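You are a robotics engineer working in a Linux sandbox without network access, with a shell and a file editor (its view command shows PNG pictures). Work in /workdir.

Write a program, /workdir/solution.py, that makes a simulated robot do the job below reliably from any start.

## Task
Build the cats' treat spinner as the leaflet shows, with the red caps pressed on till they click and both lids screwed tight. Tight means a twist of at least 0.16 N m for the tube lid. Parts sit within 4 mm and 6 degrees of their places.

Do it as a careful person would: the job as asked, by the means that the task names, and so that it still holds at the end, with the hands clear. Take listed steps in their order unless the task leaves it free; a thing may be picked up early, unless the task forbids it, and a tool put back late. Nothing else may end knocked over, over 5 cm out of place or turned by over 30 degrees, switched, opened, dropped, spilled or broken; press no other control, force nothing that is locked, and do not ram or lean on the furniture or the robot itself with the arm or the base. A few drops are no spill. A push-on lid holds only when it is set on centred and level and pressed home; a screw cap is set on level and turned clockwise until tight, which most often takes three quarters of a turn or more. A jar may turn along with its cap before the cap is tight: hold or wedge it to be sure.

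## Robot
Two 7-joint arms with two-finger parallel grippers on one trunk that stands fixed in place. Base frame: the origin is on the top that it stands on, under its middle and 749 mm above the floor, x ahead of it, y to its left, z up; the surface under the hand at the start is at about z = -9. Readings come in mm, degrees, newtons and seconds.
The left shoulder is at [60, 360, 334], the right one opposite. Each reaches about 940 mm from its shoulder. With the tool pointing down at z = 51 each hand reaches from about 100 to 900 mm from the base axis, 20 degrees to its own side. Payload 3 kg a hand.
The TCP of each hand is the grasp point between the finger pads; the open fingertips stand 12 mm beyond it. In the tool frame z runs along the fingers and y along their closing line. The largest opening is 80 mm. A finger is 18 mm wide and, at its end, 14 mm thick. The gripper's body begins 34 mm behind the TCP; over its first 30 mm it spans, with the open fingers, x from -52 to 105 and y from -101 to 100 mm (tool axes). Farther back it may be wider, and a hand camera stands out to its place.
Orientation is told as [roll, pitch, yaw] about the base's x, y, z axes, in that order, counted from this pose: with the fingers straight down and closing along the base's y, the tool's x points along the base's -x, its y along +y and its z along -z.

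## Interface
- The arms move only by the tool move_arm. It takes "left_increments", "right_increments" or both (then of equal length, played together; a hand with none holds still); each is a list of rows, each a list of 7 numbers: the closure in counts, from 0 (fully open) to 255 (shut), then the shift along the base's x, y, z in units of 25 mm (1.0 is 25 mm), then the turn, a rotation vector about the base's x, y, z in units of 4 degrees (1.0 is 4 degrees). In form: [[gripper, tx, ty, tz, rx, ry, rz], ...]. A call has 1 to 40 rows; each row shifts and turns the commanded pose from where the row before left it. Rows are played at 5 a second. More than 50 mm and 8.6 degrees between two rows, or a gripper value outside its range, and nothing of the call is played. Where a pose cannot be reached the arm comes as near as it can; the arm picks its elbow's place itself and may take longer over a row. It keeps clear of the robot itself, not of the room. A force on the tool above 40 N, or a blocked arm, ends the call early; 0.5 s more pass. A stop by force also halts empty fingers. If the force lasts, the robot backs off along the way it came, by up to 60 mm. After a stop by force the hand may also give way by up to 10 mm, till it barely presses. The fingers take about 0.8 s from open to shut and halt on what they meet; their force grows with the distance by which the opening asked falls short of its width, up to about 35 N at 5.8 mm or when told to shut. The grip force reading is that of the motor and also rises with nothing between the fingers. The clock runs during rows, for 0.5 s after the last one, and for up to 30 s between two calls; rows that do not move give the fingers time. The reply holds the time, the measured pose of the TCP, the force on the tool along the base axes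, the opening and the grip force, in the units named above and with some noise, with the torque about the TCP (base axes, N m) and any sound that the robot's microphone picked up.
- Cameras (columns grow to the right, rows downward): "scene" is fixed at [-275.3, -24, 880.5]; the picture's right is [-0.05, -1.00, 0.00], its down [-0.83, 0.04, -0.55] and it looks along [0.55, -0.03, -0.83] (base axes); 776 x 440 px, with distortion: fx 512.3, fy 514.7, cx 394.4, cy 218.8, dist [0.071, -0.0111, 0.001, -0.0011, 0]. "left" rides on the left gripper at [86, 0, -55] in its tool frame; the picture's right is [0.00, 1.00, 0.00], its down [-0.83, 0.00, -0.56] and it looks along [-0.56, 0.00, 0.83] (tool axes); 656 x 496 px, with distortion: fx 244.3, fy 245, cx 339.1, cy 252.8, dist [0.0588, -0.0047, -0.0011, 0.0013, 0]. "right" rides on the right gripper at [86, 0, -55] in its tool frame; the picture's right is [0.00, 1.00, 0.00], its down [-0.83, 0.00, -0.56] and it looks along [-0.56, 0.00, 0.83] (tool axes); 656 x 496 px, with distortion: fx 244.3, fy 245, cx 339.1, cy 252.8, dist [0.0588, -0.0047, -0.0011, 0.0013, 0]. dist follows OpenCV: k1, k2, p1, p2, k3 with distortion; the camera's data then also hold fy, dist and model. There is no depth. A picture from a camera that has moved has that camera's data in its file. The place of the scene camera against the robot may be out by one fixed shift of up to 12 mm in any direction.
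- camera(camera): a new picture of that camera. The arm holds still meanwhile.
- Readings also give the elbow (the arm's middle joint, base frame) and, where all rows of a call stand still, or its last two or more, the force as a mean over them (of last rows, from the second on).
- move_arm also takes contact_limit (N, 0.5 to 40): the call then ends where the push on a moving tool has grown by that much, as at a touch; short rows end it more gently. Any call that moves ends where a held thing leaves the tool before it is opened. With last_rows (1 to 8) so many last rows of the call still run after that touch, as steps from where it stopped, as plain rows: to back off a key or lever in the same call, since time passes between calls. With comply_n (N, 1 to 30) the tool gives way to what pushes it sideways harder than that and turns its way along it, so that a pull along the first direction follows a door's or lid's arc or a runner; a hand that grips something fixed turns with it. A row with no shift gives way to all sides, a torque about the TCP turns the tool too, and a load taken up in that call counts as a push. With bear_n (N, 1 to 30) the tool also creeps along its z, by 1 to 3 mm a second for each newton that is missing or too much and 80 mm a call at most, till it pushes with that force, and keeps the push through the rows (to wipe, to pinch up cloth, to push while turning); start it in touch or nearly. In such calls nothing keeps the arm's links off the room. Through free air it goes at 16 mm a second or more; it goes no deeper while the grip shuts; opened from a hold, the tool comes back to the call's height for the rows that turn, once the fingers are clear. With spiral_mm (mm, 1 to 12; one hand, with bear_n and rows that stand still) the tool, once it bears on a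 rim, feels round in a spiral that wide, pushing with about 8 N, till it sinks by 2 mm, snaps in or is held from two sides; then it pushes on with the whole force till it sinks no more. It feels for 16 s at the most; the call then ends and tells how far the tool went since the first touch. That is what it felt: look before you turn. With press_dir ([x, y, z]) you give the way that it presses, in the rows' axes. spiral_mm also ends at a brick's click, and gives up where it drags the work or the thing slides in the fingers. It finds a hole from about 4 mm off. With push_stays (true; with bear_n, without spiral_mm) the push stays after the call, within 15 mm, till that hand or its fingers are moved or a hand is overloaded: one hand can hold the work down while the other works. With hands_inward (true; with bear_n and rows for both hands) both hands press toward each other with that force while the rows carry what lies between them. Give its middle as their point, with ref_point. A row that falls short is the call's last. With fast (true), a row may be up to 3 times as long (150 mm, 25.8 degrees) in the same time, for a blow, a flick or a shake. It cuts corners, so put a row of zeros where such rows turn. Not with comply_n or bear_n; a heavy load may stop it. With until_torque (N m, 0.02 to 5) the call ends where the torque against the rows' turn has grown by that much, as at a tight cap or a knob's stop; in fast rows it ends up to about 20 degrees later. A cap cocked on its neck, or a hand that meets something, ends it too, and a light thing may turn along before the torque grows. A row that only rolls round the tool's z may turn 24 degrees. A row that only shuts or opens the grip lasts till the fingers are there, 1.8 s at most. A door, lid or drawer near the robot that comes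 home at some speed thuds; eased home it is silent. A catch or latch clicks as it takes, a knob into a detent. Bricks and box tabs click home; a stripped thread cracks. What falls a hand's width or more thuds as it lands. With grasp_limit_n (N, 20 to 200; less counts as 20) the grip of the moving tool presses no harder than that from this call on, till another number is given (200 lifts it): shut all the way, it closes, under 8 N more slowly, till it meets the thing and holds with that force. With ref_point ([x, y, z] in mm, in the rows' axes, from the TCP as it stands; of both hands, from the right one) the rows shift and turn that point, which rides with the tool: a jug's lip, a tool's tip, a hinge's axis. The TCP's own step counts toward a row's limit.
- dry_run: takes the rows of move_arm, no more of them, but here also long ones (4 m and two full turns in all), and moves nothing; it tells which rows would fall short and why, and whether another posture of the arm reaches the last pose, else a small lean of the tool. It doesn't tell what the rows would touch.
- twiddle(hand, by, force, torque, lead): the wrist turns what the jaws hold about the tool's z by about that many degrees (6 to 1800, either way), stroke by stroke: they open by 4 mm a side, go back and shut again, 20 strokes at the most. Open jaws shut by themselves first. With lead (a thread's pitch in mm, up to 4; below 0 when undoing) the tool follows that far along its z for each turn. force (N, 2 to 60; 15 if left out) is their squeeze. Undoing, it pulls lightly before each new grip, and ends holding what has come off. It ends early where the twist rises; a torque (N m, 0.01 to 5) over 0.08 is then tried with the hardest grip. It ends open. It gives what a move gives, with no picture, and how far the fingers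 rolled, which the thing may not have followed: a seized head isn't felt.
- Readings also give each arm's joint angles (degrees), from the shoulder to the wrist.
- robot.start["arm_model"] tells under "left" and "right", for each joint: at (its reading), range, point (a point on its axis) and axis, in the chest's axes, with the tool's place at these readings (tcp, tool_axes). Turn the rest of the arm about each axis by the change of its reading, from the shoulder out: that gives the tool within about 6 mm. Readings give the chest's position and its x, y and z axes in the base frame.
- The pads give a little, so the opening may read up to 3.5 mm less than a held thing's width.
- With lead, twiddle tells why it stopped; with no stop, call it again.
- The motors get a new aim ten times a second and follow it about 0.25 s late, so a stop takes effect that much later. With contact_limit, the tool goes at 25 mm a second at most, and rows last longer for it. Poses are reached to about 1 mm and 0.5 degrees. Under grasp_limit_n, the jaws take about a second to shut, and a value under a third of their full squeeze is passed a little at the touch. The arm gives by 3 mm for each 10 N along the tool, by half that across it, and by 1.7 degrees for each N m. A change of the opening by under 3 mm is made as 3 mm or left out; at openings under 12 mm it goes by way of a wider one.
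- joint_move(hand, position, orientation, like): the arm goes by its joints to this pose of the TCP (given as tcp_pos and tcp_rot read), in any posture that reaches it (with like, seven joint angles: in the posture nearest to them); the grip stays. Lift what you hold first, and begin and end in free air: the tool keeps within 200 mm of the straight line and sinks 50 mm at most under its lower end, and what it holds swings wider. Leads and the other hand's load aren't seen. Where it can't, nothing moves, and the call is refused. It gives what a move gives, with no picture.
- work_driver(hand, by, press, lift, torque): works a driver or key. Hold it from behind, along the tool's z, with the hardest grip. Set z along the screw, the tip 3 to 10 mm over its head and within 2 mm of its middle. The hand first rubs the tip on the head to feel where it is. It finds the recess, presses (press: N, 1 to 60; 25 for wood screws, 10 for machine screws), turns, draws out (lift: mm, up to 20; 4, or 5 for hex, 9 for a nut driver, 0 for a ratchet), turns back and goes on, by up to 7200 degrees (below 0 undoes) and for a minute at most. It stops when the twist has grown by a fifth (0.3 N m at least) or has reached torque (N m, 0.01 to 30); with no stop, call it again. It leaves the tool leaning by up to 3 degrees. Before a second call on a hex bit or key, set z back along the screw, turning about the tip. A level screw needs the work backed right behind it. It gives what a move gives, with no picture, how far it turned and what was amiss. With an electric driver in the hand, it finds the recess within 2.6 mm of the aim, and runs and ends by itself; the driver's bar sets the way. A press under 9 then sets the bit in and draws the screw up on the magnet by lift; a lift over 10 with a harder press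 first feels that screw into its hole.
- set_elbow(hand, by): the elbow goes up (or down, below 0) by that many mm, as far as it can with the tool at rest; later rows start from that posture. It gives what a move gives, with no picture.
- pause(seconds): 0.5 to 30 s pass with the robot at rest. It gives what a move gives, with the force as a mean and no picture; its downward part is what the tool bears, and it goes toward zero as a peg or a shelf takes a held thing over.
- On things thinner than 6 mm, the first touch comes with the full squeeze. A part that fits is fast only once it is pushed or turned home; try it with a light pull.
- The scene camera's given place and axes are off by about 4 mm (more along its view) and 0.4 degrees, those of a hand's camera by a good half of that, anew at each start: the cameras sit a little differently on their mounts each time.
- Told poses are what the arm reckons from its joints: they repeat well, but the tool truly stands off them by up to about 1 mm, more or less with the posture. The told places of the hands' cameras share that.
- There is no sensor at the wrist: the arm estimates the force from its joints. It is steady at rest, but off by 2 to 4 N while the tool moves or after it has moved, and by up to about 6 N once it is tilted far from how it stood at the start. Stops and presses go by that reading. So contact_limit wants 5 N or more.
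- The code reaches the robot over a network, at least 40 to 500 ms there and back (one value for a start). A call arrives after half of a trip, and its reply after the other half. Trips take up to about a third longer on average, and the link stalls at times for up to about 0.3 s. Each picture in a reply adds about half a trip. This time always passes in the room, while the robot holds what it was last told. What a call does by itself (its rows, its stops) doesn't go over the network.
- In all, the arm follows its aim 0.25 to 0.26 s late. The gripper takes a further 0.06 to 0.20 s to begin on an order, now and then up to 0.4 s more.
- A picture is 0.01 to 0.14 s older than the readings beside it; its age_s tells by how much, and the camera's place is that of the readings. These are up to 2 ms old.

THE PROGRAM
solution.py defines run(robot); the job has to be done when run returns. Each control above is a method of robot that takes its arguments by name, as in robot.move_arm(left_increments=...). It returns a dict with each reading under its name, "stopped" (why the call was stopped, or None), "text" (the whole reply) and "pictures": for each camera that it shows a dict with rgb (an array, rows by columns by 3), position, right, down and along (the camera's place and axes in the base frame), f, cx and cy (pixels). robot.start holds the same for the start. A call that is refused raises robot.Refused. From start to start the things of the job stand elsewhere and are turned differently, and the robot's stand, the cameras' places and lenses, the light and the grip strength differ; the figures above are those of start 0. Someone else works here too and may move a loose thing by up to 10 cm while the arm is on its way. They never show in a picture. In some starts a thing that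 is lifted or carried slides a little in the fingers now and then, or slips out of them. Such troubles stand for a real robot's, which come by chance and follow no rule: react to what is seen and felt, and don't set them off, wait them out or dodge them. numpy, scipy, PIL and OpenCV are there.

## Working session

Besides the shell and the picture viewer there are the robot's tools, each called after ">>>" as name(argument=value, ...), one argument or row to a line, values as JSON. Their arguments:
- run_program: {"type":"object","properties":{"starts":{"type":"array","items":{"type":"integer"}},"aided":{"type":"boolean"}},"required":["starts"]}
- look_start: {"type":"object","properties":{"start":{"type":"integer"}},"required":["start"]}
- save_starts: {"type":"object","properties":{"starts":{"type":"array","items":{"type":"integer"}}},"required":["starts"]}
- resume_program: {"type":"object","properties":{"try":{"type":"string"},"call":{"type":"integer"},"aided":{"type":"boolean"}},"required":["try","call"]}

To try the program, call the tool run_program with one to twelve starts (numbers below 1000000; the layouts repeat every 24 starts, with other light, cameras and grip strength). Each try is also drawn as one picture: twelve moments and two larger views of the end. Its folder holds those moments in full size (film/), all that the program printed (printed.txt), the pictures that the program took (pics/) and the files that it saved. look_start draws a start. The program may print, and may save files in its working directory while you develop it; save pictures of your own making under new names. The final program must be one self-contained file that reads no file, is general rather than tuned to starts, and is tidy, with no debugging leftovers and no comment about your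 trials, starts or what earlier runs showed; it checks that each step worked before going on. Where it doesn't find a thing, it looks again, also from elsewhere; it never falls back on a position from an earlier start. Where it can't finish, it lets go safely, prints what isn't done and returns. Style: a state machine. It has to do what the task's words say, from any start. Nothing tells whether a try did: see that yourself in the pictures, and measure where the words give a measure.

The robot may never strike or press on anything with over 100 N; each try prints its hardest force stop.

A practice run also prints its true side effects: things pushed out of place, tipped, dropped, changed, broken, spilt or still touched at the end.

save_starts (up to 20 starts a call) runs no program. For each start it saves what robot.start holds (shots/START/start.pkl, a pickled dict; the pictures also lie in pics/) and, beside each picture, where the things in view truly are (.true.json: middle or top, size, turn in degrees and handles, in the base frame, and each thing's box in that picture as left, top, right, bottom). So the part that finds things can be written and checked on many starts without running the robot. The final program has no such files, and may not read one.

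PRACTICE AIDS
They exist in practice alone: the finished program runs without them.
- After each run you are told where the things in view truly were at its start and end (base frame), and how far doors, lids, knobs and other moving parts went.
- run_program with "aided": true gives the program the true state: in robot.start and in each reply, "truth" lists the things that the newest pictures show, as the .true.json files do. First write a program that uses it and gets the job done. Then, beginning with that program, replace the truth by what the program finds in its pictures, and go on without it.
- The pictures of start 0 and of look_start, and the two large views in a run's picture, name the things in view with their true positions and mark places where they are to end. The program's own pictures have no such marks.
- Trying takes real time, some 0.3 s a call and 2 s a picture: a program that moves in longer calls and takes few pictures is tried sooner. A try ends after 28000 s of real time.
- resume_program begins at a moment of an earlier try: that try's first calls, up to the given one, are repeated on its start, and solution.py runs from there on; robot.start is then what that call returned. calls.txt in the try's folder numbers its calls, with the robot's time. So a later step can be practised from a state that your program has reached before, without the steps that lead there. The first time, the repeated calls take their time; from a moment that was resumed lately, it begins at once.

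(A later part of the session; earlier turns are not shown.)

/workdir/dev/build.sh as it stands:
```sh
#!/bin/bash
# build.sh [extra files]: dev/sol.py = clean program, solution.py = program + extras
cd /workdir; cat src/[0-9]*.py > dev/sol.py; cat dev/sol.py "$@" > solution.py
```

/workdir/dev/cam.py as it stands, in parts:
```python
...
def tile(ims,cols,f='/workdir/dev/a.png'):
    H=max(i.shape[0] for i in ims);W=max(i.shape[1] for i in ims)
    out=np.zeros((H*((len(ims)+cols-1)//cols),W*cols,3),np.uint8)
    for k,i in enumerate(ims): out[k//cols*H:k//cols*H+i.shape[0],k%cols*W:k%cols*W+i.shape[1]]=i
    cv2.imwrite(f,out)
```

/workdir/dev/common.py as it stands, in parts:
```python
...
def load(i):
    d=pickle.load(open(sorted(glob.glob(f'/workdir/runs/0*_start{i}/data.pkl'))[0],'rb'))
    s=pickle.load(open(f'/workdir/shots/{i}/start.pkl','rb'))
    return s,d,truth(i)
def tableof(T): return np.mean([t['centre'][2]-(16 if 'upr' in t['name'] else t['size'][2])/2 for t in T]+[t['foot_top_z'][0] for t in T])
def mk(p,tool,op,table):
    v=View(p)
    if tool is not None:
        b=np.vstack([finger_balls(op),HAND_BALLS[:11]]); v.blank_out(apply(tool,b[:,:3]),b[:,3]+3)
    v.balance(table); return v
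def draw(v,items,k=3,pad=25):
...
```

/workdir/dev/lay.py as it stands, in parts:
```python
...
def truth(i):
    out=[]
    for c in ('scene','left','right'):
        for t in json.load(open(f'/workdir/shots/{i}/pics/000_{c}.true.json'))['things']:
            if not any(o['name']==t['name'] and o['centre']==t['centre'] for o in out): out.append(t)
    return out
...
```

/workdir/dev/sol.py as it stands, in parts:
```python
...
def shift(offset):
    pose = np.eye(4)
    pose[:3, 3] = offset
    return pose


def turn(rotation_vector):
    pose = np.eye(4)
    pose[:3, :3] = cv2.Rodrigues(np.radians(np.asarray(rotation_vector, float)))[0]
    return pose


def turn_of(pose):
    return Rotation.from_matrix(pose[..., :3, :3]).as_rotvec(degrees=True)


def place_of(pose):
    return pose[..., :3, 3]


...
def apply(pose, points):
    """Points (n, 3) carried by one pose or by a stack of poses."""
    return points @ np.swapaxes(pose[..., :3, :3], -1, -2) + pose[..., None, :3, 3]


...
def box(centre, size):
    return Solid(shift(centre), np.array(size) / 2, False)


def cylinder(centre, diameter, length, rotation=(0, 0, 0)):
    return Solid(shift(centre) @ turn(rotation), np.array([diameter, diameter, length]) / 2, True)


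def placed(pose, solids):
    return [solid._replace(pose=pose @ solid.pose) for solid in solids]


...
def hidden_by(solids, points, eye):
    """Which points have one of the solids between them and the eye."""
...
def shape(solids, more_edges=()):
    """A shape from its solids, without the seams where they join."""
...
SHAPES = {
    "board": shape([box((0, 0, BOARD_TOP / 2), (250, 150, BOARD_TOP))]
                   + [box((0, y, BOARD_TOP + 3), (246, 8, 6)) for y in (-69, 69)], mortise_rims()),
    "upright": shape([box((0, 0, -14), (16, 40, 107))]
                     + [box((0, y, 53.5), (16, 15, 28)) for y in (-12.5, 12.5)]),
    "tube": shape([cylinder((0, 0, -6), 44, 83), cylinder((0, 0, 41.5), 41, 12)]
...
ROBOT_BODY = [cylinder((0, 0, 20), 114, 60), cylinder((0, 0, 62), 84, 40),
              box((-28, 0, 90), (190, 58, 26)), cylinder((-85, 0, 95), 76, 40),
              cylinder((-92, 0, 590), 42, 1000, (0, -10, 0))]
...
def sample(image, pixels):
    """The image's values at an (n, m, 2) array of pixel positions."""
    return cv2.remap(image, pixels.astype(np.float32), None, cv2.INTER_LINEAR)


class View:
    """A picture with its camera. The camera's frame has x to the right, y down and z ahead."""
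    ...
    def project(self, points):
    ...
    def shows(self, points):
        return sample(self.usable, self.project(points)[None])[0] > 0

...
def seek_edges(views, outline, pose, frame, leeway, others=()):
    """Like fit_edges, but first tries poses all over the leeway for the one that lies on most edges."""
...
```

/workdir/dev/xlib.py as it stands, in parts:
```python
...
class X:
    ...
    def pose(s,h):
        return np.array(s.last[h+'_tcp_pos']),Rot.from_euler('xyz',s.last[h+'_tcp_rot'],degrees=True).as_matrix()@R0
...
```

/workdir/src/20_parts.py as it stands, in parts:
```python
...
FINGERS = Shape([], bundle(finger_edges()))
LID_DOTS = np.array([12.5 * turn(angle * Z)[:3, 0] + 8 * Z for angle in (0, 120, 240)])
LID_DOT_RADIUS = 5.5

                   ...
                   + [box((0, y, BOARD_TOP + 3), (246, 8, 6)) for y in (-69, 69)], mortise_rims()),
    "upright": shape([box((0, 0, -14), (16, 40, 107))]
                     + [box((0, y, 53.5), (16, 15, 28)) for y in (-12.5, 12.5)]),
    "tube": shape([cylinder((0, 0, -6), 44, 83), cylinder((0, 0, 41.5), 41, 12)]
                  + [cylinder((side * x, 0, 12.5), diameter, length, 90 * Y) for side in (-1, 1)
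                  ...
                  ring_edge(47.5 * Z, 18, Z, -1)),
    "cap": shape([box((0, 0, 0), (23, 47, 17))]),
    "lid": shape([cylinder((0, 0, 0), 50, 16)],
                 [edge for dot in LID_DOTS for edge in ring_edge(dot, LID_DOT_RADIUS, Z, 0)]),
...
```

View /workdir/dev/a.png

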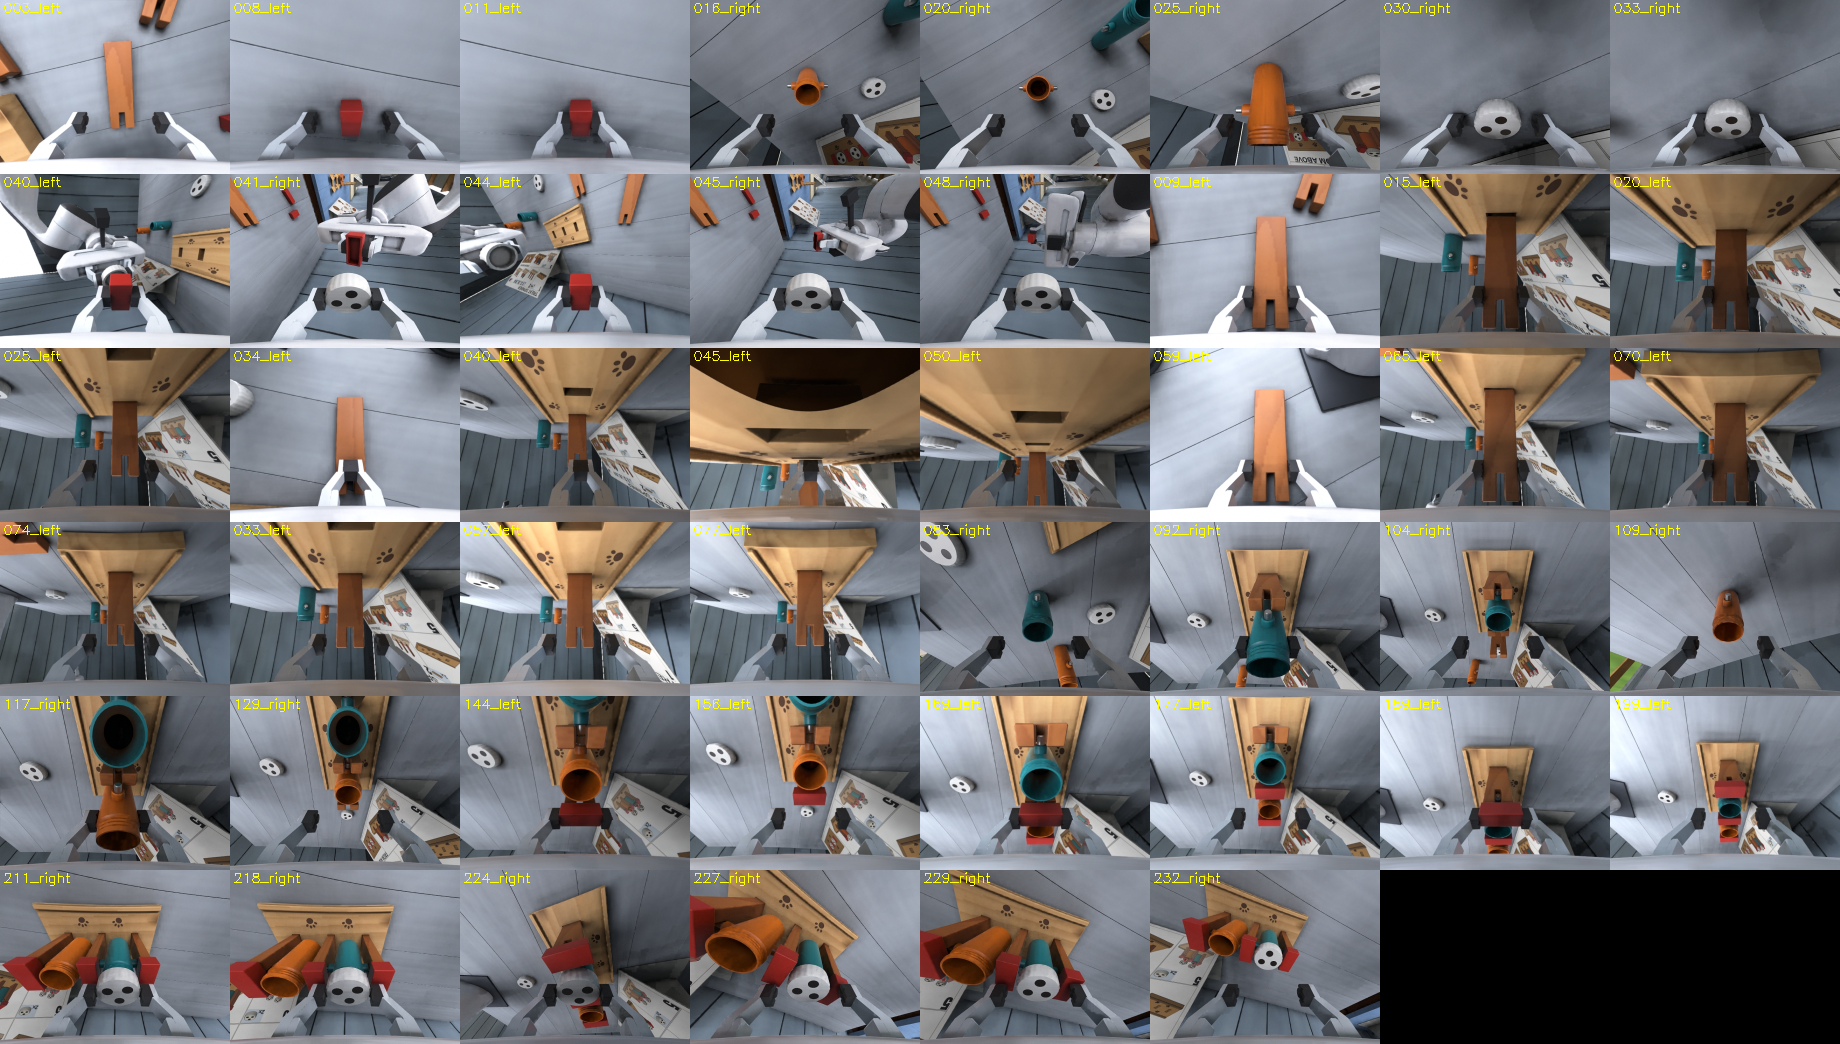

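```bash
cd /workdir/dev && cat >> common.py <<'EOF'
KIND={'spinner board':'board','slotted upright':'upright','treat tube':'tube','end cap':'cap','tube lid':'lid'}
def tpose(t,tz):
    k=KIND.get(t['name'],'leaflet'); h={'board':0,'upright':8,'tube':47.5,'cap':8.5,'lid':8,'leaflet':0}[k]
    P=shift([*t['centre'][:2],tz+h])@turn(t['yaw']*Z)
    return k,(P@turn(90*Y) if k=='upright' else P)
def picf(f):
    j=json.load(open(f[:-4]+'.json')); j['rgb']=cv2.imread(f)[...,::-1]; return j
def rect(v,F,w,h,k,grid=0):
    a,b=np.meshgrid(np.arange(-w*k,w*k+1)/k,np.arange(-h*k,h*k+1)/k)
    P=apply(F,np.stack([a.ravel(),b.ravel(),0*a.ravel()],1)).reshape(a.shape+(3,))
    im=cv2.remap(v.rgb,v.project(P).astype(np.float32),None,cv2.INTER_CUBIC).clip(0,255).astype(np.uint8)[...,::-1].copy()
    if grid: im[((a%grid==0)&(np.round(b*k)%3==0))|((b%grid==0)&(np.round(a*k)%3==0))]=(0,255,0); im[(a==0)|(b==0)]=(255,255,0)
    return im
EOF
cat > t8.py <<'EOF'
from common import *
cal=pickle.load(open('cal.pkl','rb'));T=truth(1);tz=tableof(T);P=[tpose(t,tz) for t in T];ims=[]
for f,k in (('004_start1/pics/003_left','upright'),('004_start1/pics/008_left','cap'),('004_start1/pics/016_right','tube'),('004_start1/pics/025_right','tube'),('006_start1/pics/083_right','tube'),('004_start1/pics/030_right','lid')):
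    v=View(picf(f'../runs/{f}.png'));v.pose=v.pose@cal[1,f.split('_')[-1]]
    p=min([p for kk,p in P if kk==k],key=lambda p:norm(v.project(place_of(p))-v.centre))
    sh=SHAPES[k] if k!='lid' else shape(SHAPES[k].solids)
    g=seek_edges([v],sh,p,shift(place_of(p)),[3,3,.3,.1,.1,3]);print(k,g.agreement,place_of(g.pose)-place_of(p),turn_of(g.pose@inv(p)))
    ims.append(draw(v,[(sh,g.pose,())],6,10))
    if k=='lid': ims.append(rect(v,g.pose@shift(8*Z),28,28,8,5))
    if k=='upright': ims.append(rect(v,g.pose@turn(-90*Y)@shift((45,0,8)),28,28,8,5))
tile(ims,4)
EOF
python t8.py
```

```text
upright 0.8846153846153846 [ 0.08  0.44 -0.78] [-0.    0.02 -0.61]
cap 0.5128205128205128 [ 0.41  0.29 -0.16] [-0.   -0.01 -1.44]
tube 0.6678200692041523 [-1.  -0.3 -0.2] [-0.04  0.02  0.17]
tube 0.696 [-0.16 -0.3  -0.08] [-0.02  0.04 -0.41]
tube 0.6923076923076923 [-0.81 -0.47 -0.12] [0.04 0.05 0.21]
lid 0.65625 [-0.09  0.35 -0.16] [ 0.    0.01 -0.44]
```

View /workdir/dev/a.png

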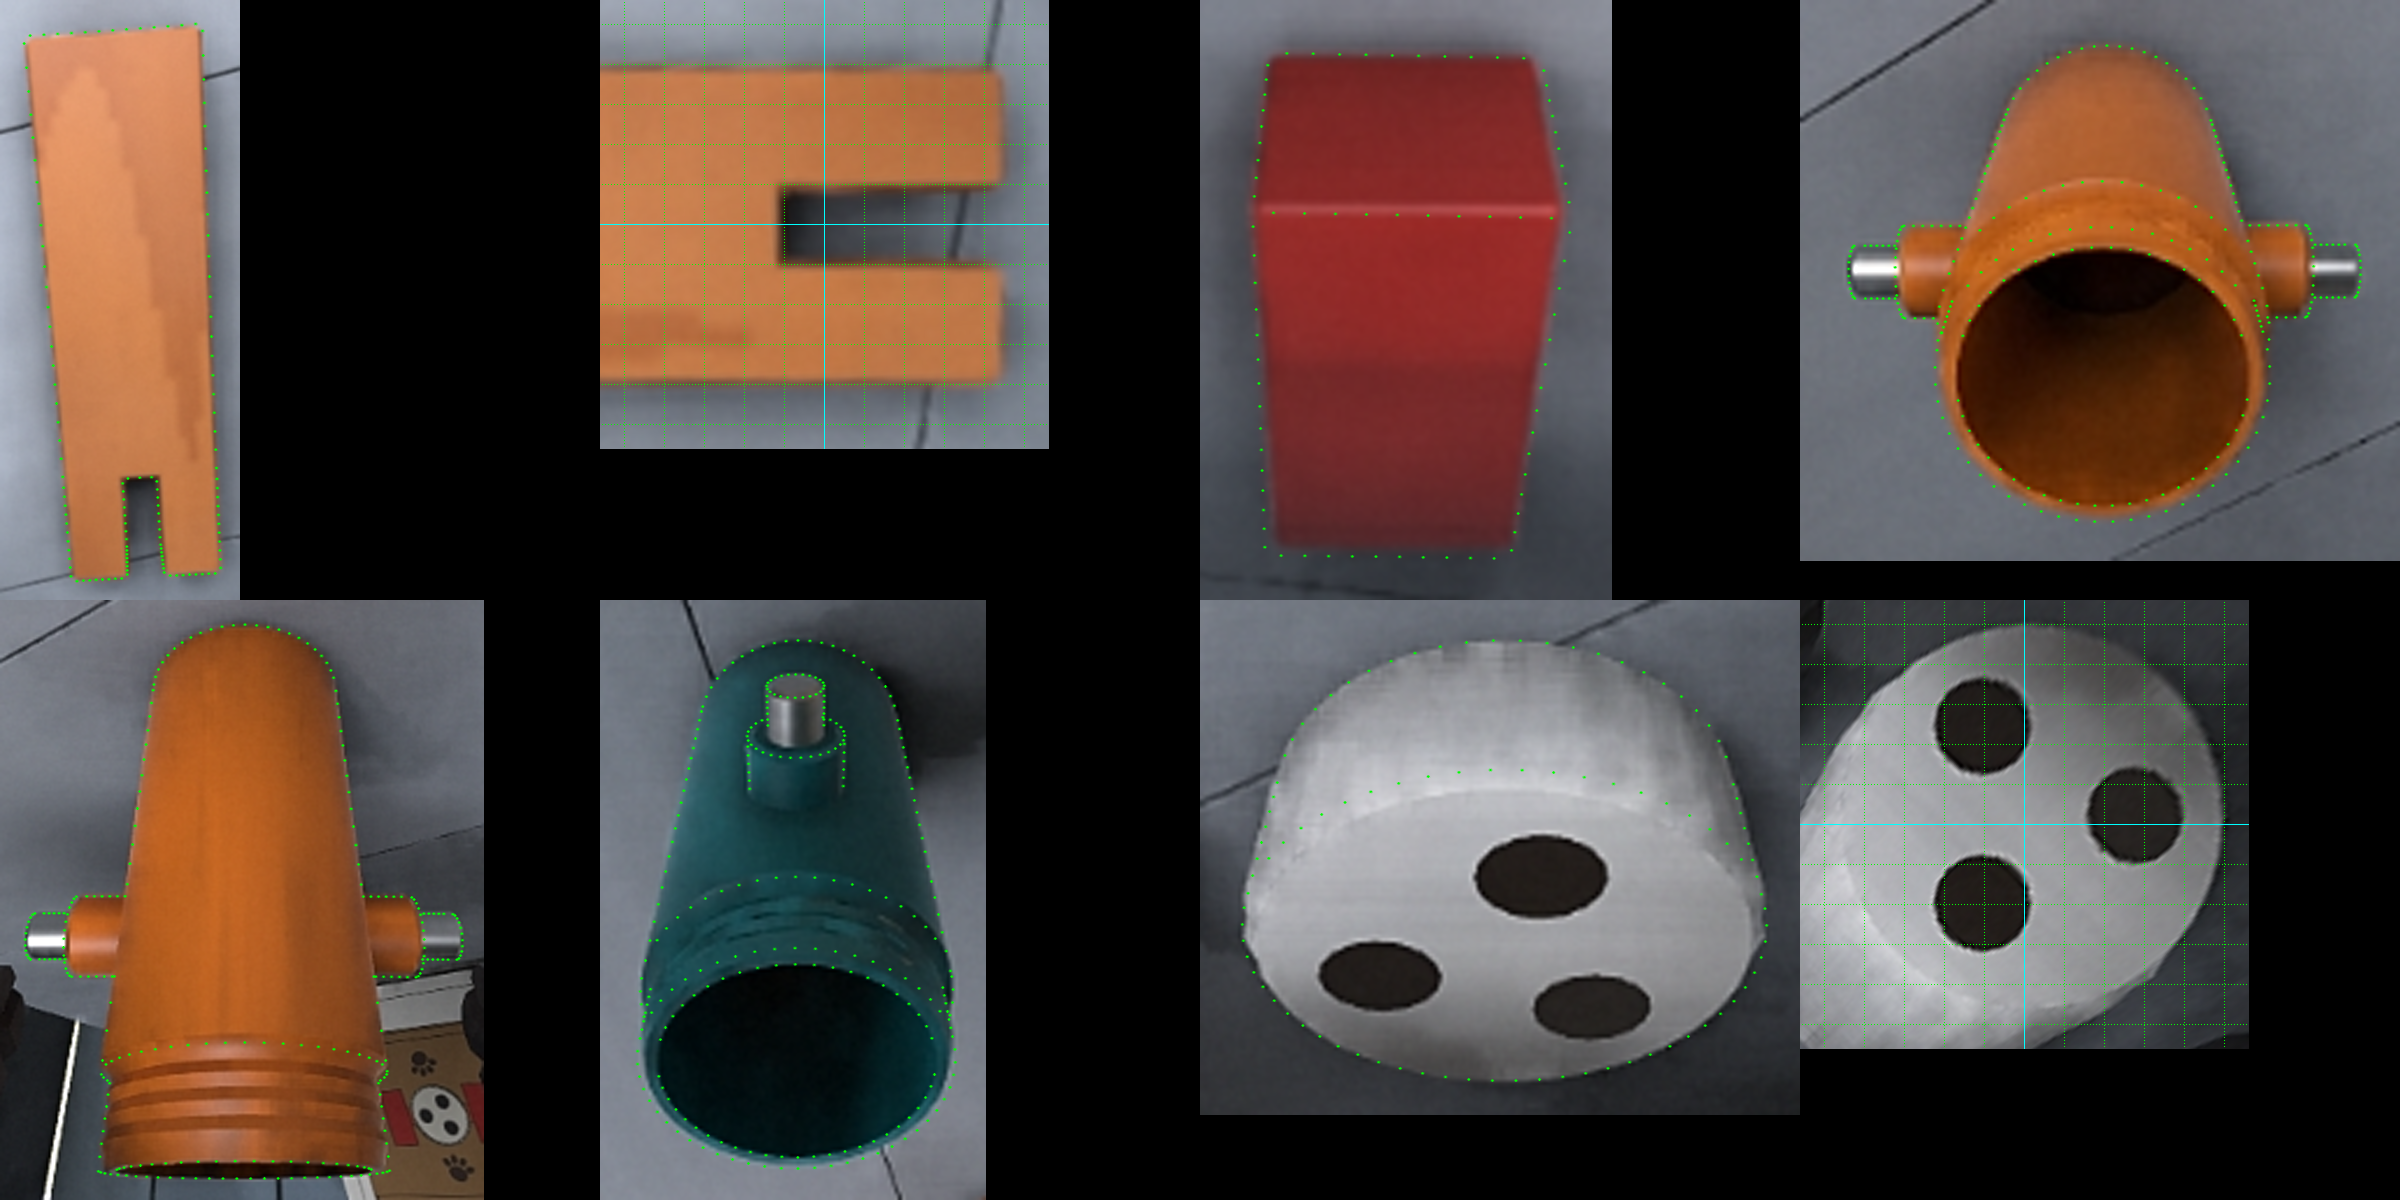

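```bash
cd /workdir && python - <<'EOF'
p='src/20_parts.py';s=open(p).read()
s=s.replace("box((0, 0, -14), (16, 40, 107))","box((0, 0, -13.9), (15.6, 39.4, 106.8))").replace("[box((0, y, 53.5), (16, 15, 28)) for y in (-12.5, 12.5)]","[box((0, y, 53.4), (15.6, 14.8, 27.8)) for y in (-12.3, 12.3)]")
s=s.replace("41.5), 41, 12)","41.5), 40, 12)").replace("(23, 47, 17)","(22.2, 46.2, 16.6)").replace("cylinder((0, 0, 0), 50, 16)","cylinder((0, 0, 0), 49.2, 16)").replace("12.5 * turn","12.7 * turn").replace("LID_DOT_RADIUS = 5.5","LID_DOT_RADIUS = 6")
open(p,'w').write(s)
EOF
dev/build.sh dev/collect.py; cd dev; cat >> common.py <<'EOF'
def survey(i,tags=('survey',)):
    cal=pickle.load(open('/workdir/dev/cal.pkl','rb'));s,d,T=load(i);tz=tableof(T);vs=[]
    for tag,sd,p,t,o in d:
        if tag in tags and sd!='scene': v=mk(p,t,o,tz); v.pose=v.pose@cal[i,sd]; vs.append(v)
    return vs,[tpose(t,tz) for t in T],tz
EOF
cat > t9.py <<'EOF'
from common import *
import warnings;warnings.simplefilter('ignore')
ims=[];L=[]
y,x=np.meshgrid(np.arange(700,-1000,-3),np.arange(950,-250,-3))
for i in range(12):
    vs,P,tz=survey(i); G=np.stack([x,y,0*x+tz+10],-1); A=[]
    for v in vs:
        px=v.project(G); c=sample(v.rgb,px); c[sample(v.usable,px)==0]=np.nan; A.append(c)
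    ims.append(np.nan_to_num(np.nanmedian(A,0))[...,::-1].clip(0,255).astype(np.uint8))
tile(ims,4)
EOF
python t9.py
```

```text
(no output)
```

View /workdir/dev/a.png

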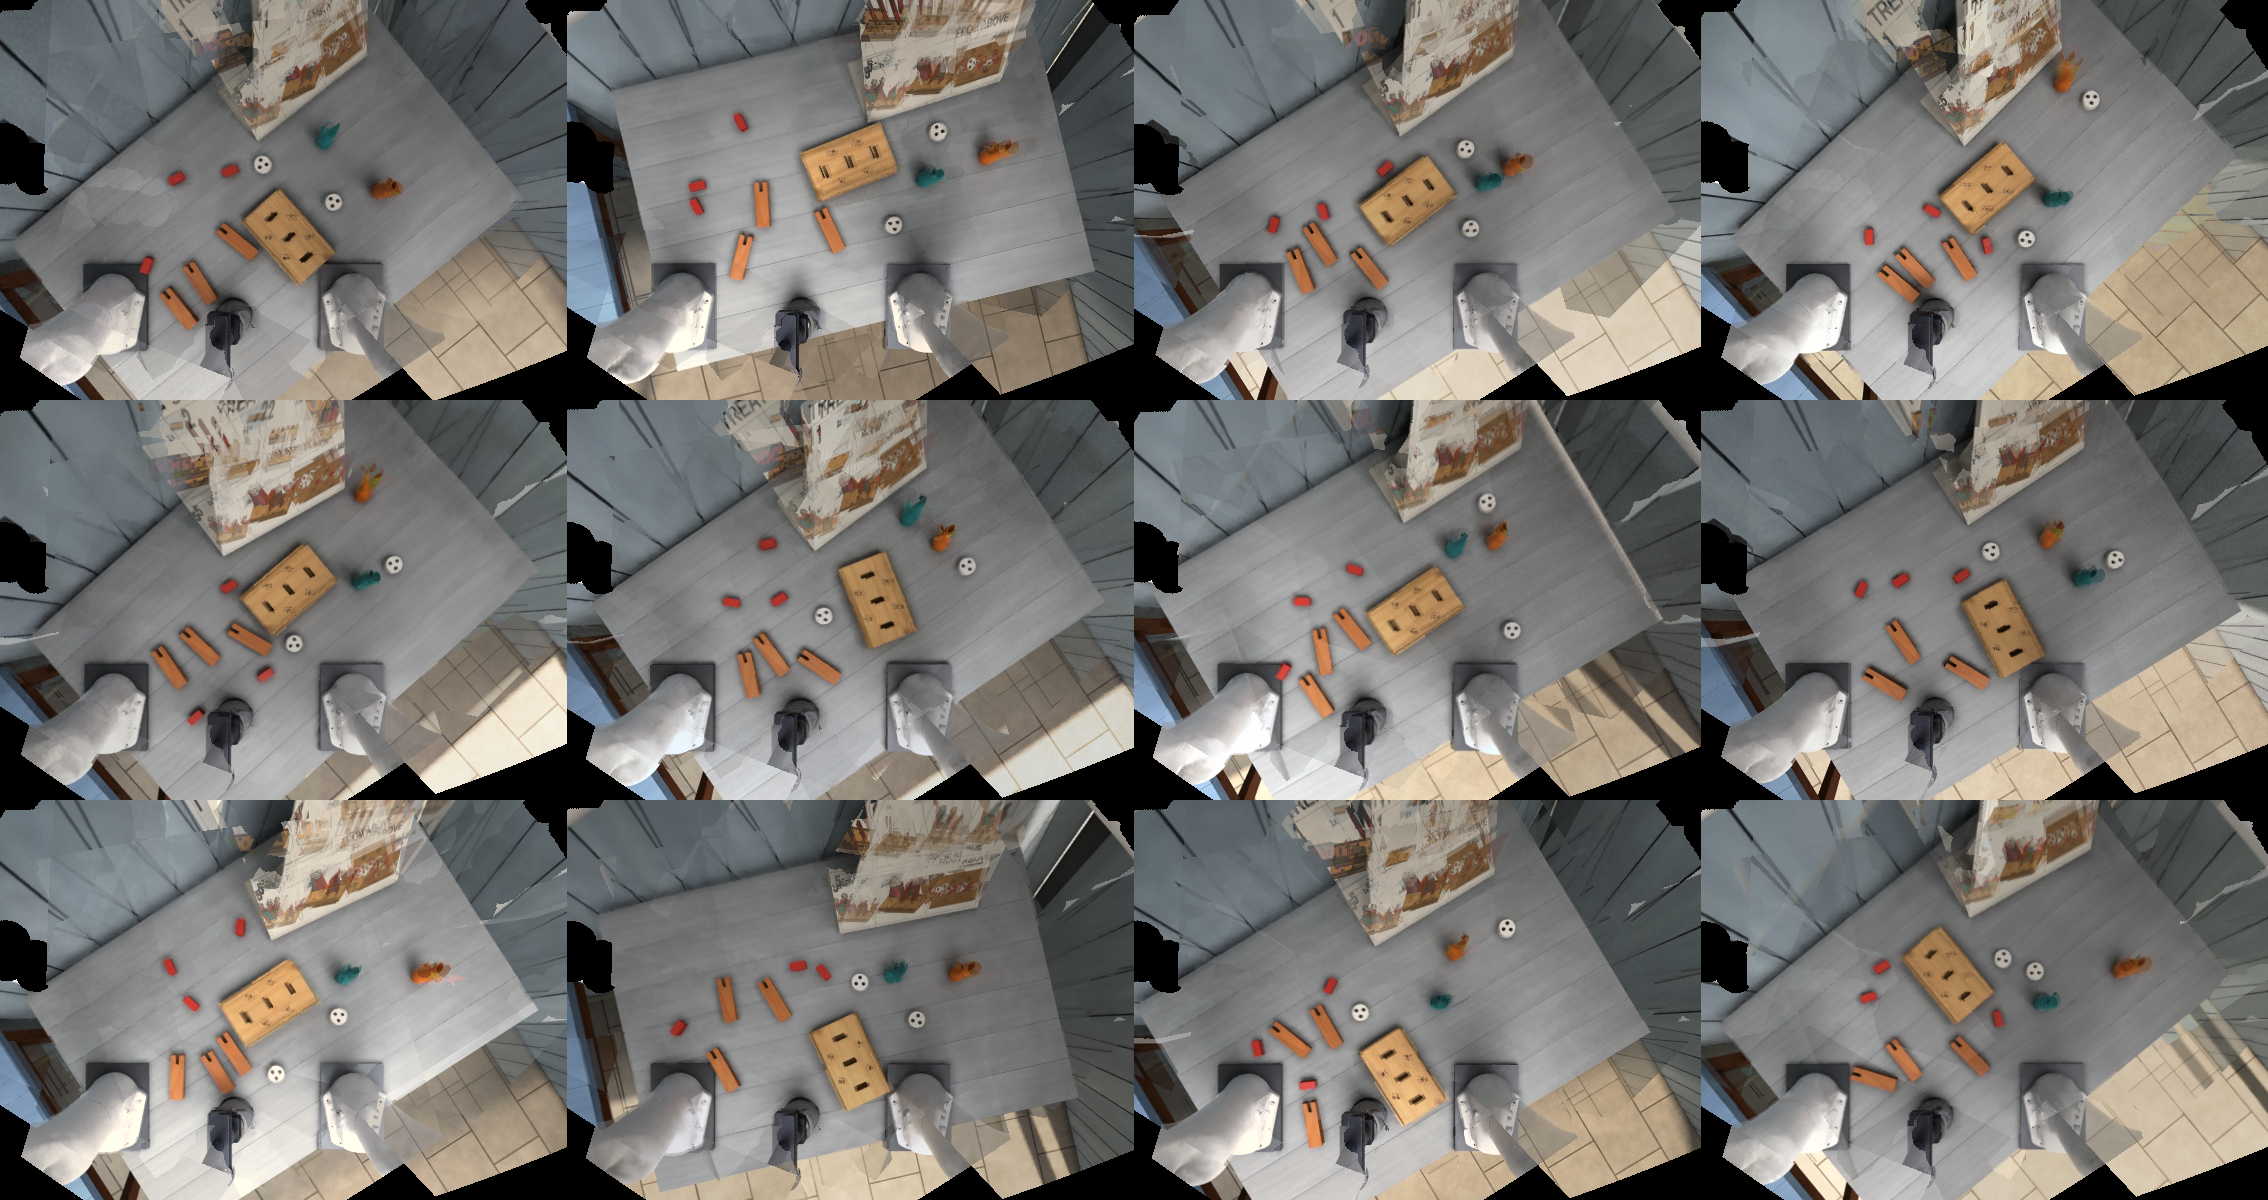

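```bash
cd /workdir/dev; cat > t9.py <<'EOF'
from common import *
import warnings;warnings.simplefilter('ignore')
ims=[];C={}
for i in range(13):
    vs,P,tz=survey(i); L=[p for k,p in P if k=='leaflet'][0]
    F=L@shift((0,-96.5,0))@turn(63.2*X)@shift((0,148.5,0))@turn(180*X)
    if i in(1,4,9): ims+=[rect(v,F,240,180,1,50) for v in (vs[0],vs[1],vs[2],vs[4])]
    allsol=[s for k,p in P if k!='leaflet' for s in placed(p,SHAPES[k].solids)]+ROBOT_BODY
    for k,p in P:
        if k=='leaflet': continue
        pts={'board':[(x,y,27.3) for x in(-100,-20,20,100) for y in(-40,40)],'upright':[(-8.3,y,z) for y in(-10,10) for z in(-50,0,30)],'cap':[(0,y,8.6) for y in(-12,0,12)],'lid':[(0,0,8.3)],'tube':[22.3*turn(a*Z)[:3,0]+z*Z for a in range(0,360,45) for z in(-25,-5,28)]}[k]
        pts=apply(p,np.array(pts,float))
        for v in vs:
            m=v.shows(pts)&~hidden_by(allsol,pts,place_of(v.pose))
            if k=='tube': n=(pts-place_of(p))*[1,1,0]/22;r=place_of(v.pose)-pts; m&=(n*r).sum(1)/norm(r,axis=1)>.35
            if m.any():
                c=sample(v.rgb,v.project(pts[m])[None])[0]; kk=k+('t' if k=='tube' and c[:,0].mean()<c[:,2].mean() else ''); C.setdefault(kk,[]).extend(c)
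for k,c in C.items():
    h=cv2.cvtColor(np.float32([c])/255,cv2.COLOR_RGB2HSV)[0]; h[:,0]=(h[:,0]+60)%360-60
    print(k,len(h),*[np.percentile(h[:,j],[1,5,50,95,99]) for j in range(3)])
tile(ims,4)
EOF
python t9.py
```

```text
board 623 [29.64 30.13 31.3  33.8  35.49] [0.44 0.47 0.51 0.55 0.56] [0.55 0.59 0.71 0.92 1.05]
upright 1145 [21.14 21.58 22.92 24.41 25.07] [0.56 0.58 0.64 0.69 0.71] [0.55 0.59 0.7  0.89 0.96]
tubet 322 [171.13 176.37 180.48 182.83 184.48] [0.29 0.41 0.6  0.69 0.73] [0.19 0.21 0.29 0.4  0.43]
tube 307 [18.95 20.18 22.56 23.99 24.33] [0.31 0.67 0.79 0.86 0.88] [0.29 0.32 0.51 0.72 0.83]
cap 608 [2.23 2.73 3.48 4.23 4.52] [0.59 0.66 0.77 0.79 0.8 ] [0.55 0.57 0.68 0.88 0.95]
lid 141 [29.01 31.71 36.62 46.95 52.5 ] [0.03 0.04 0.08 0.11 0.12] [0.62 0.66 0.77 0.98 1.06]
```

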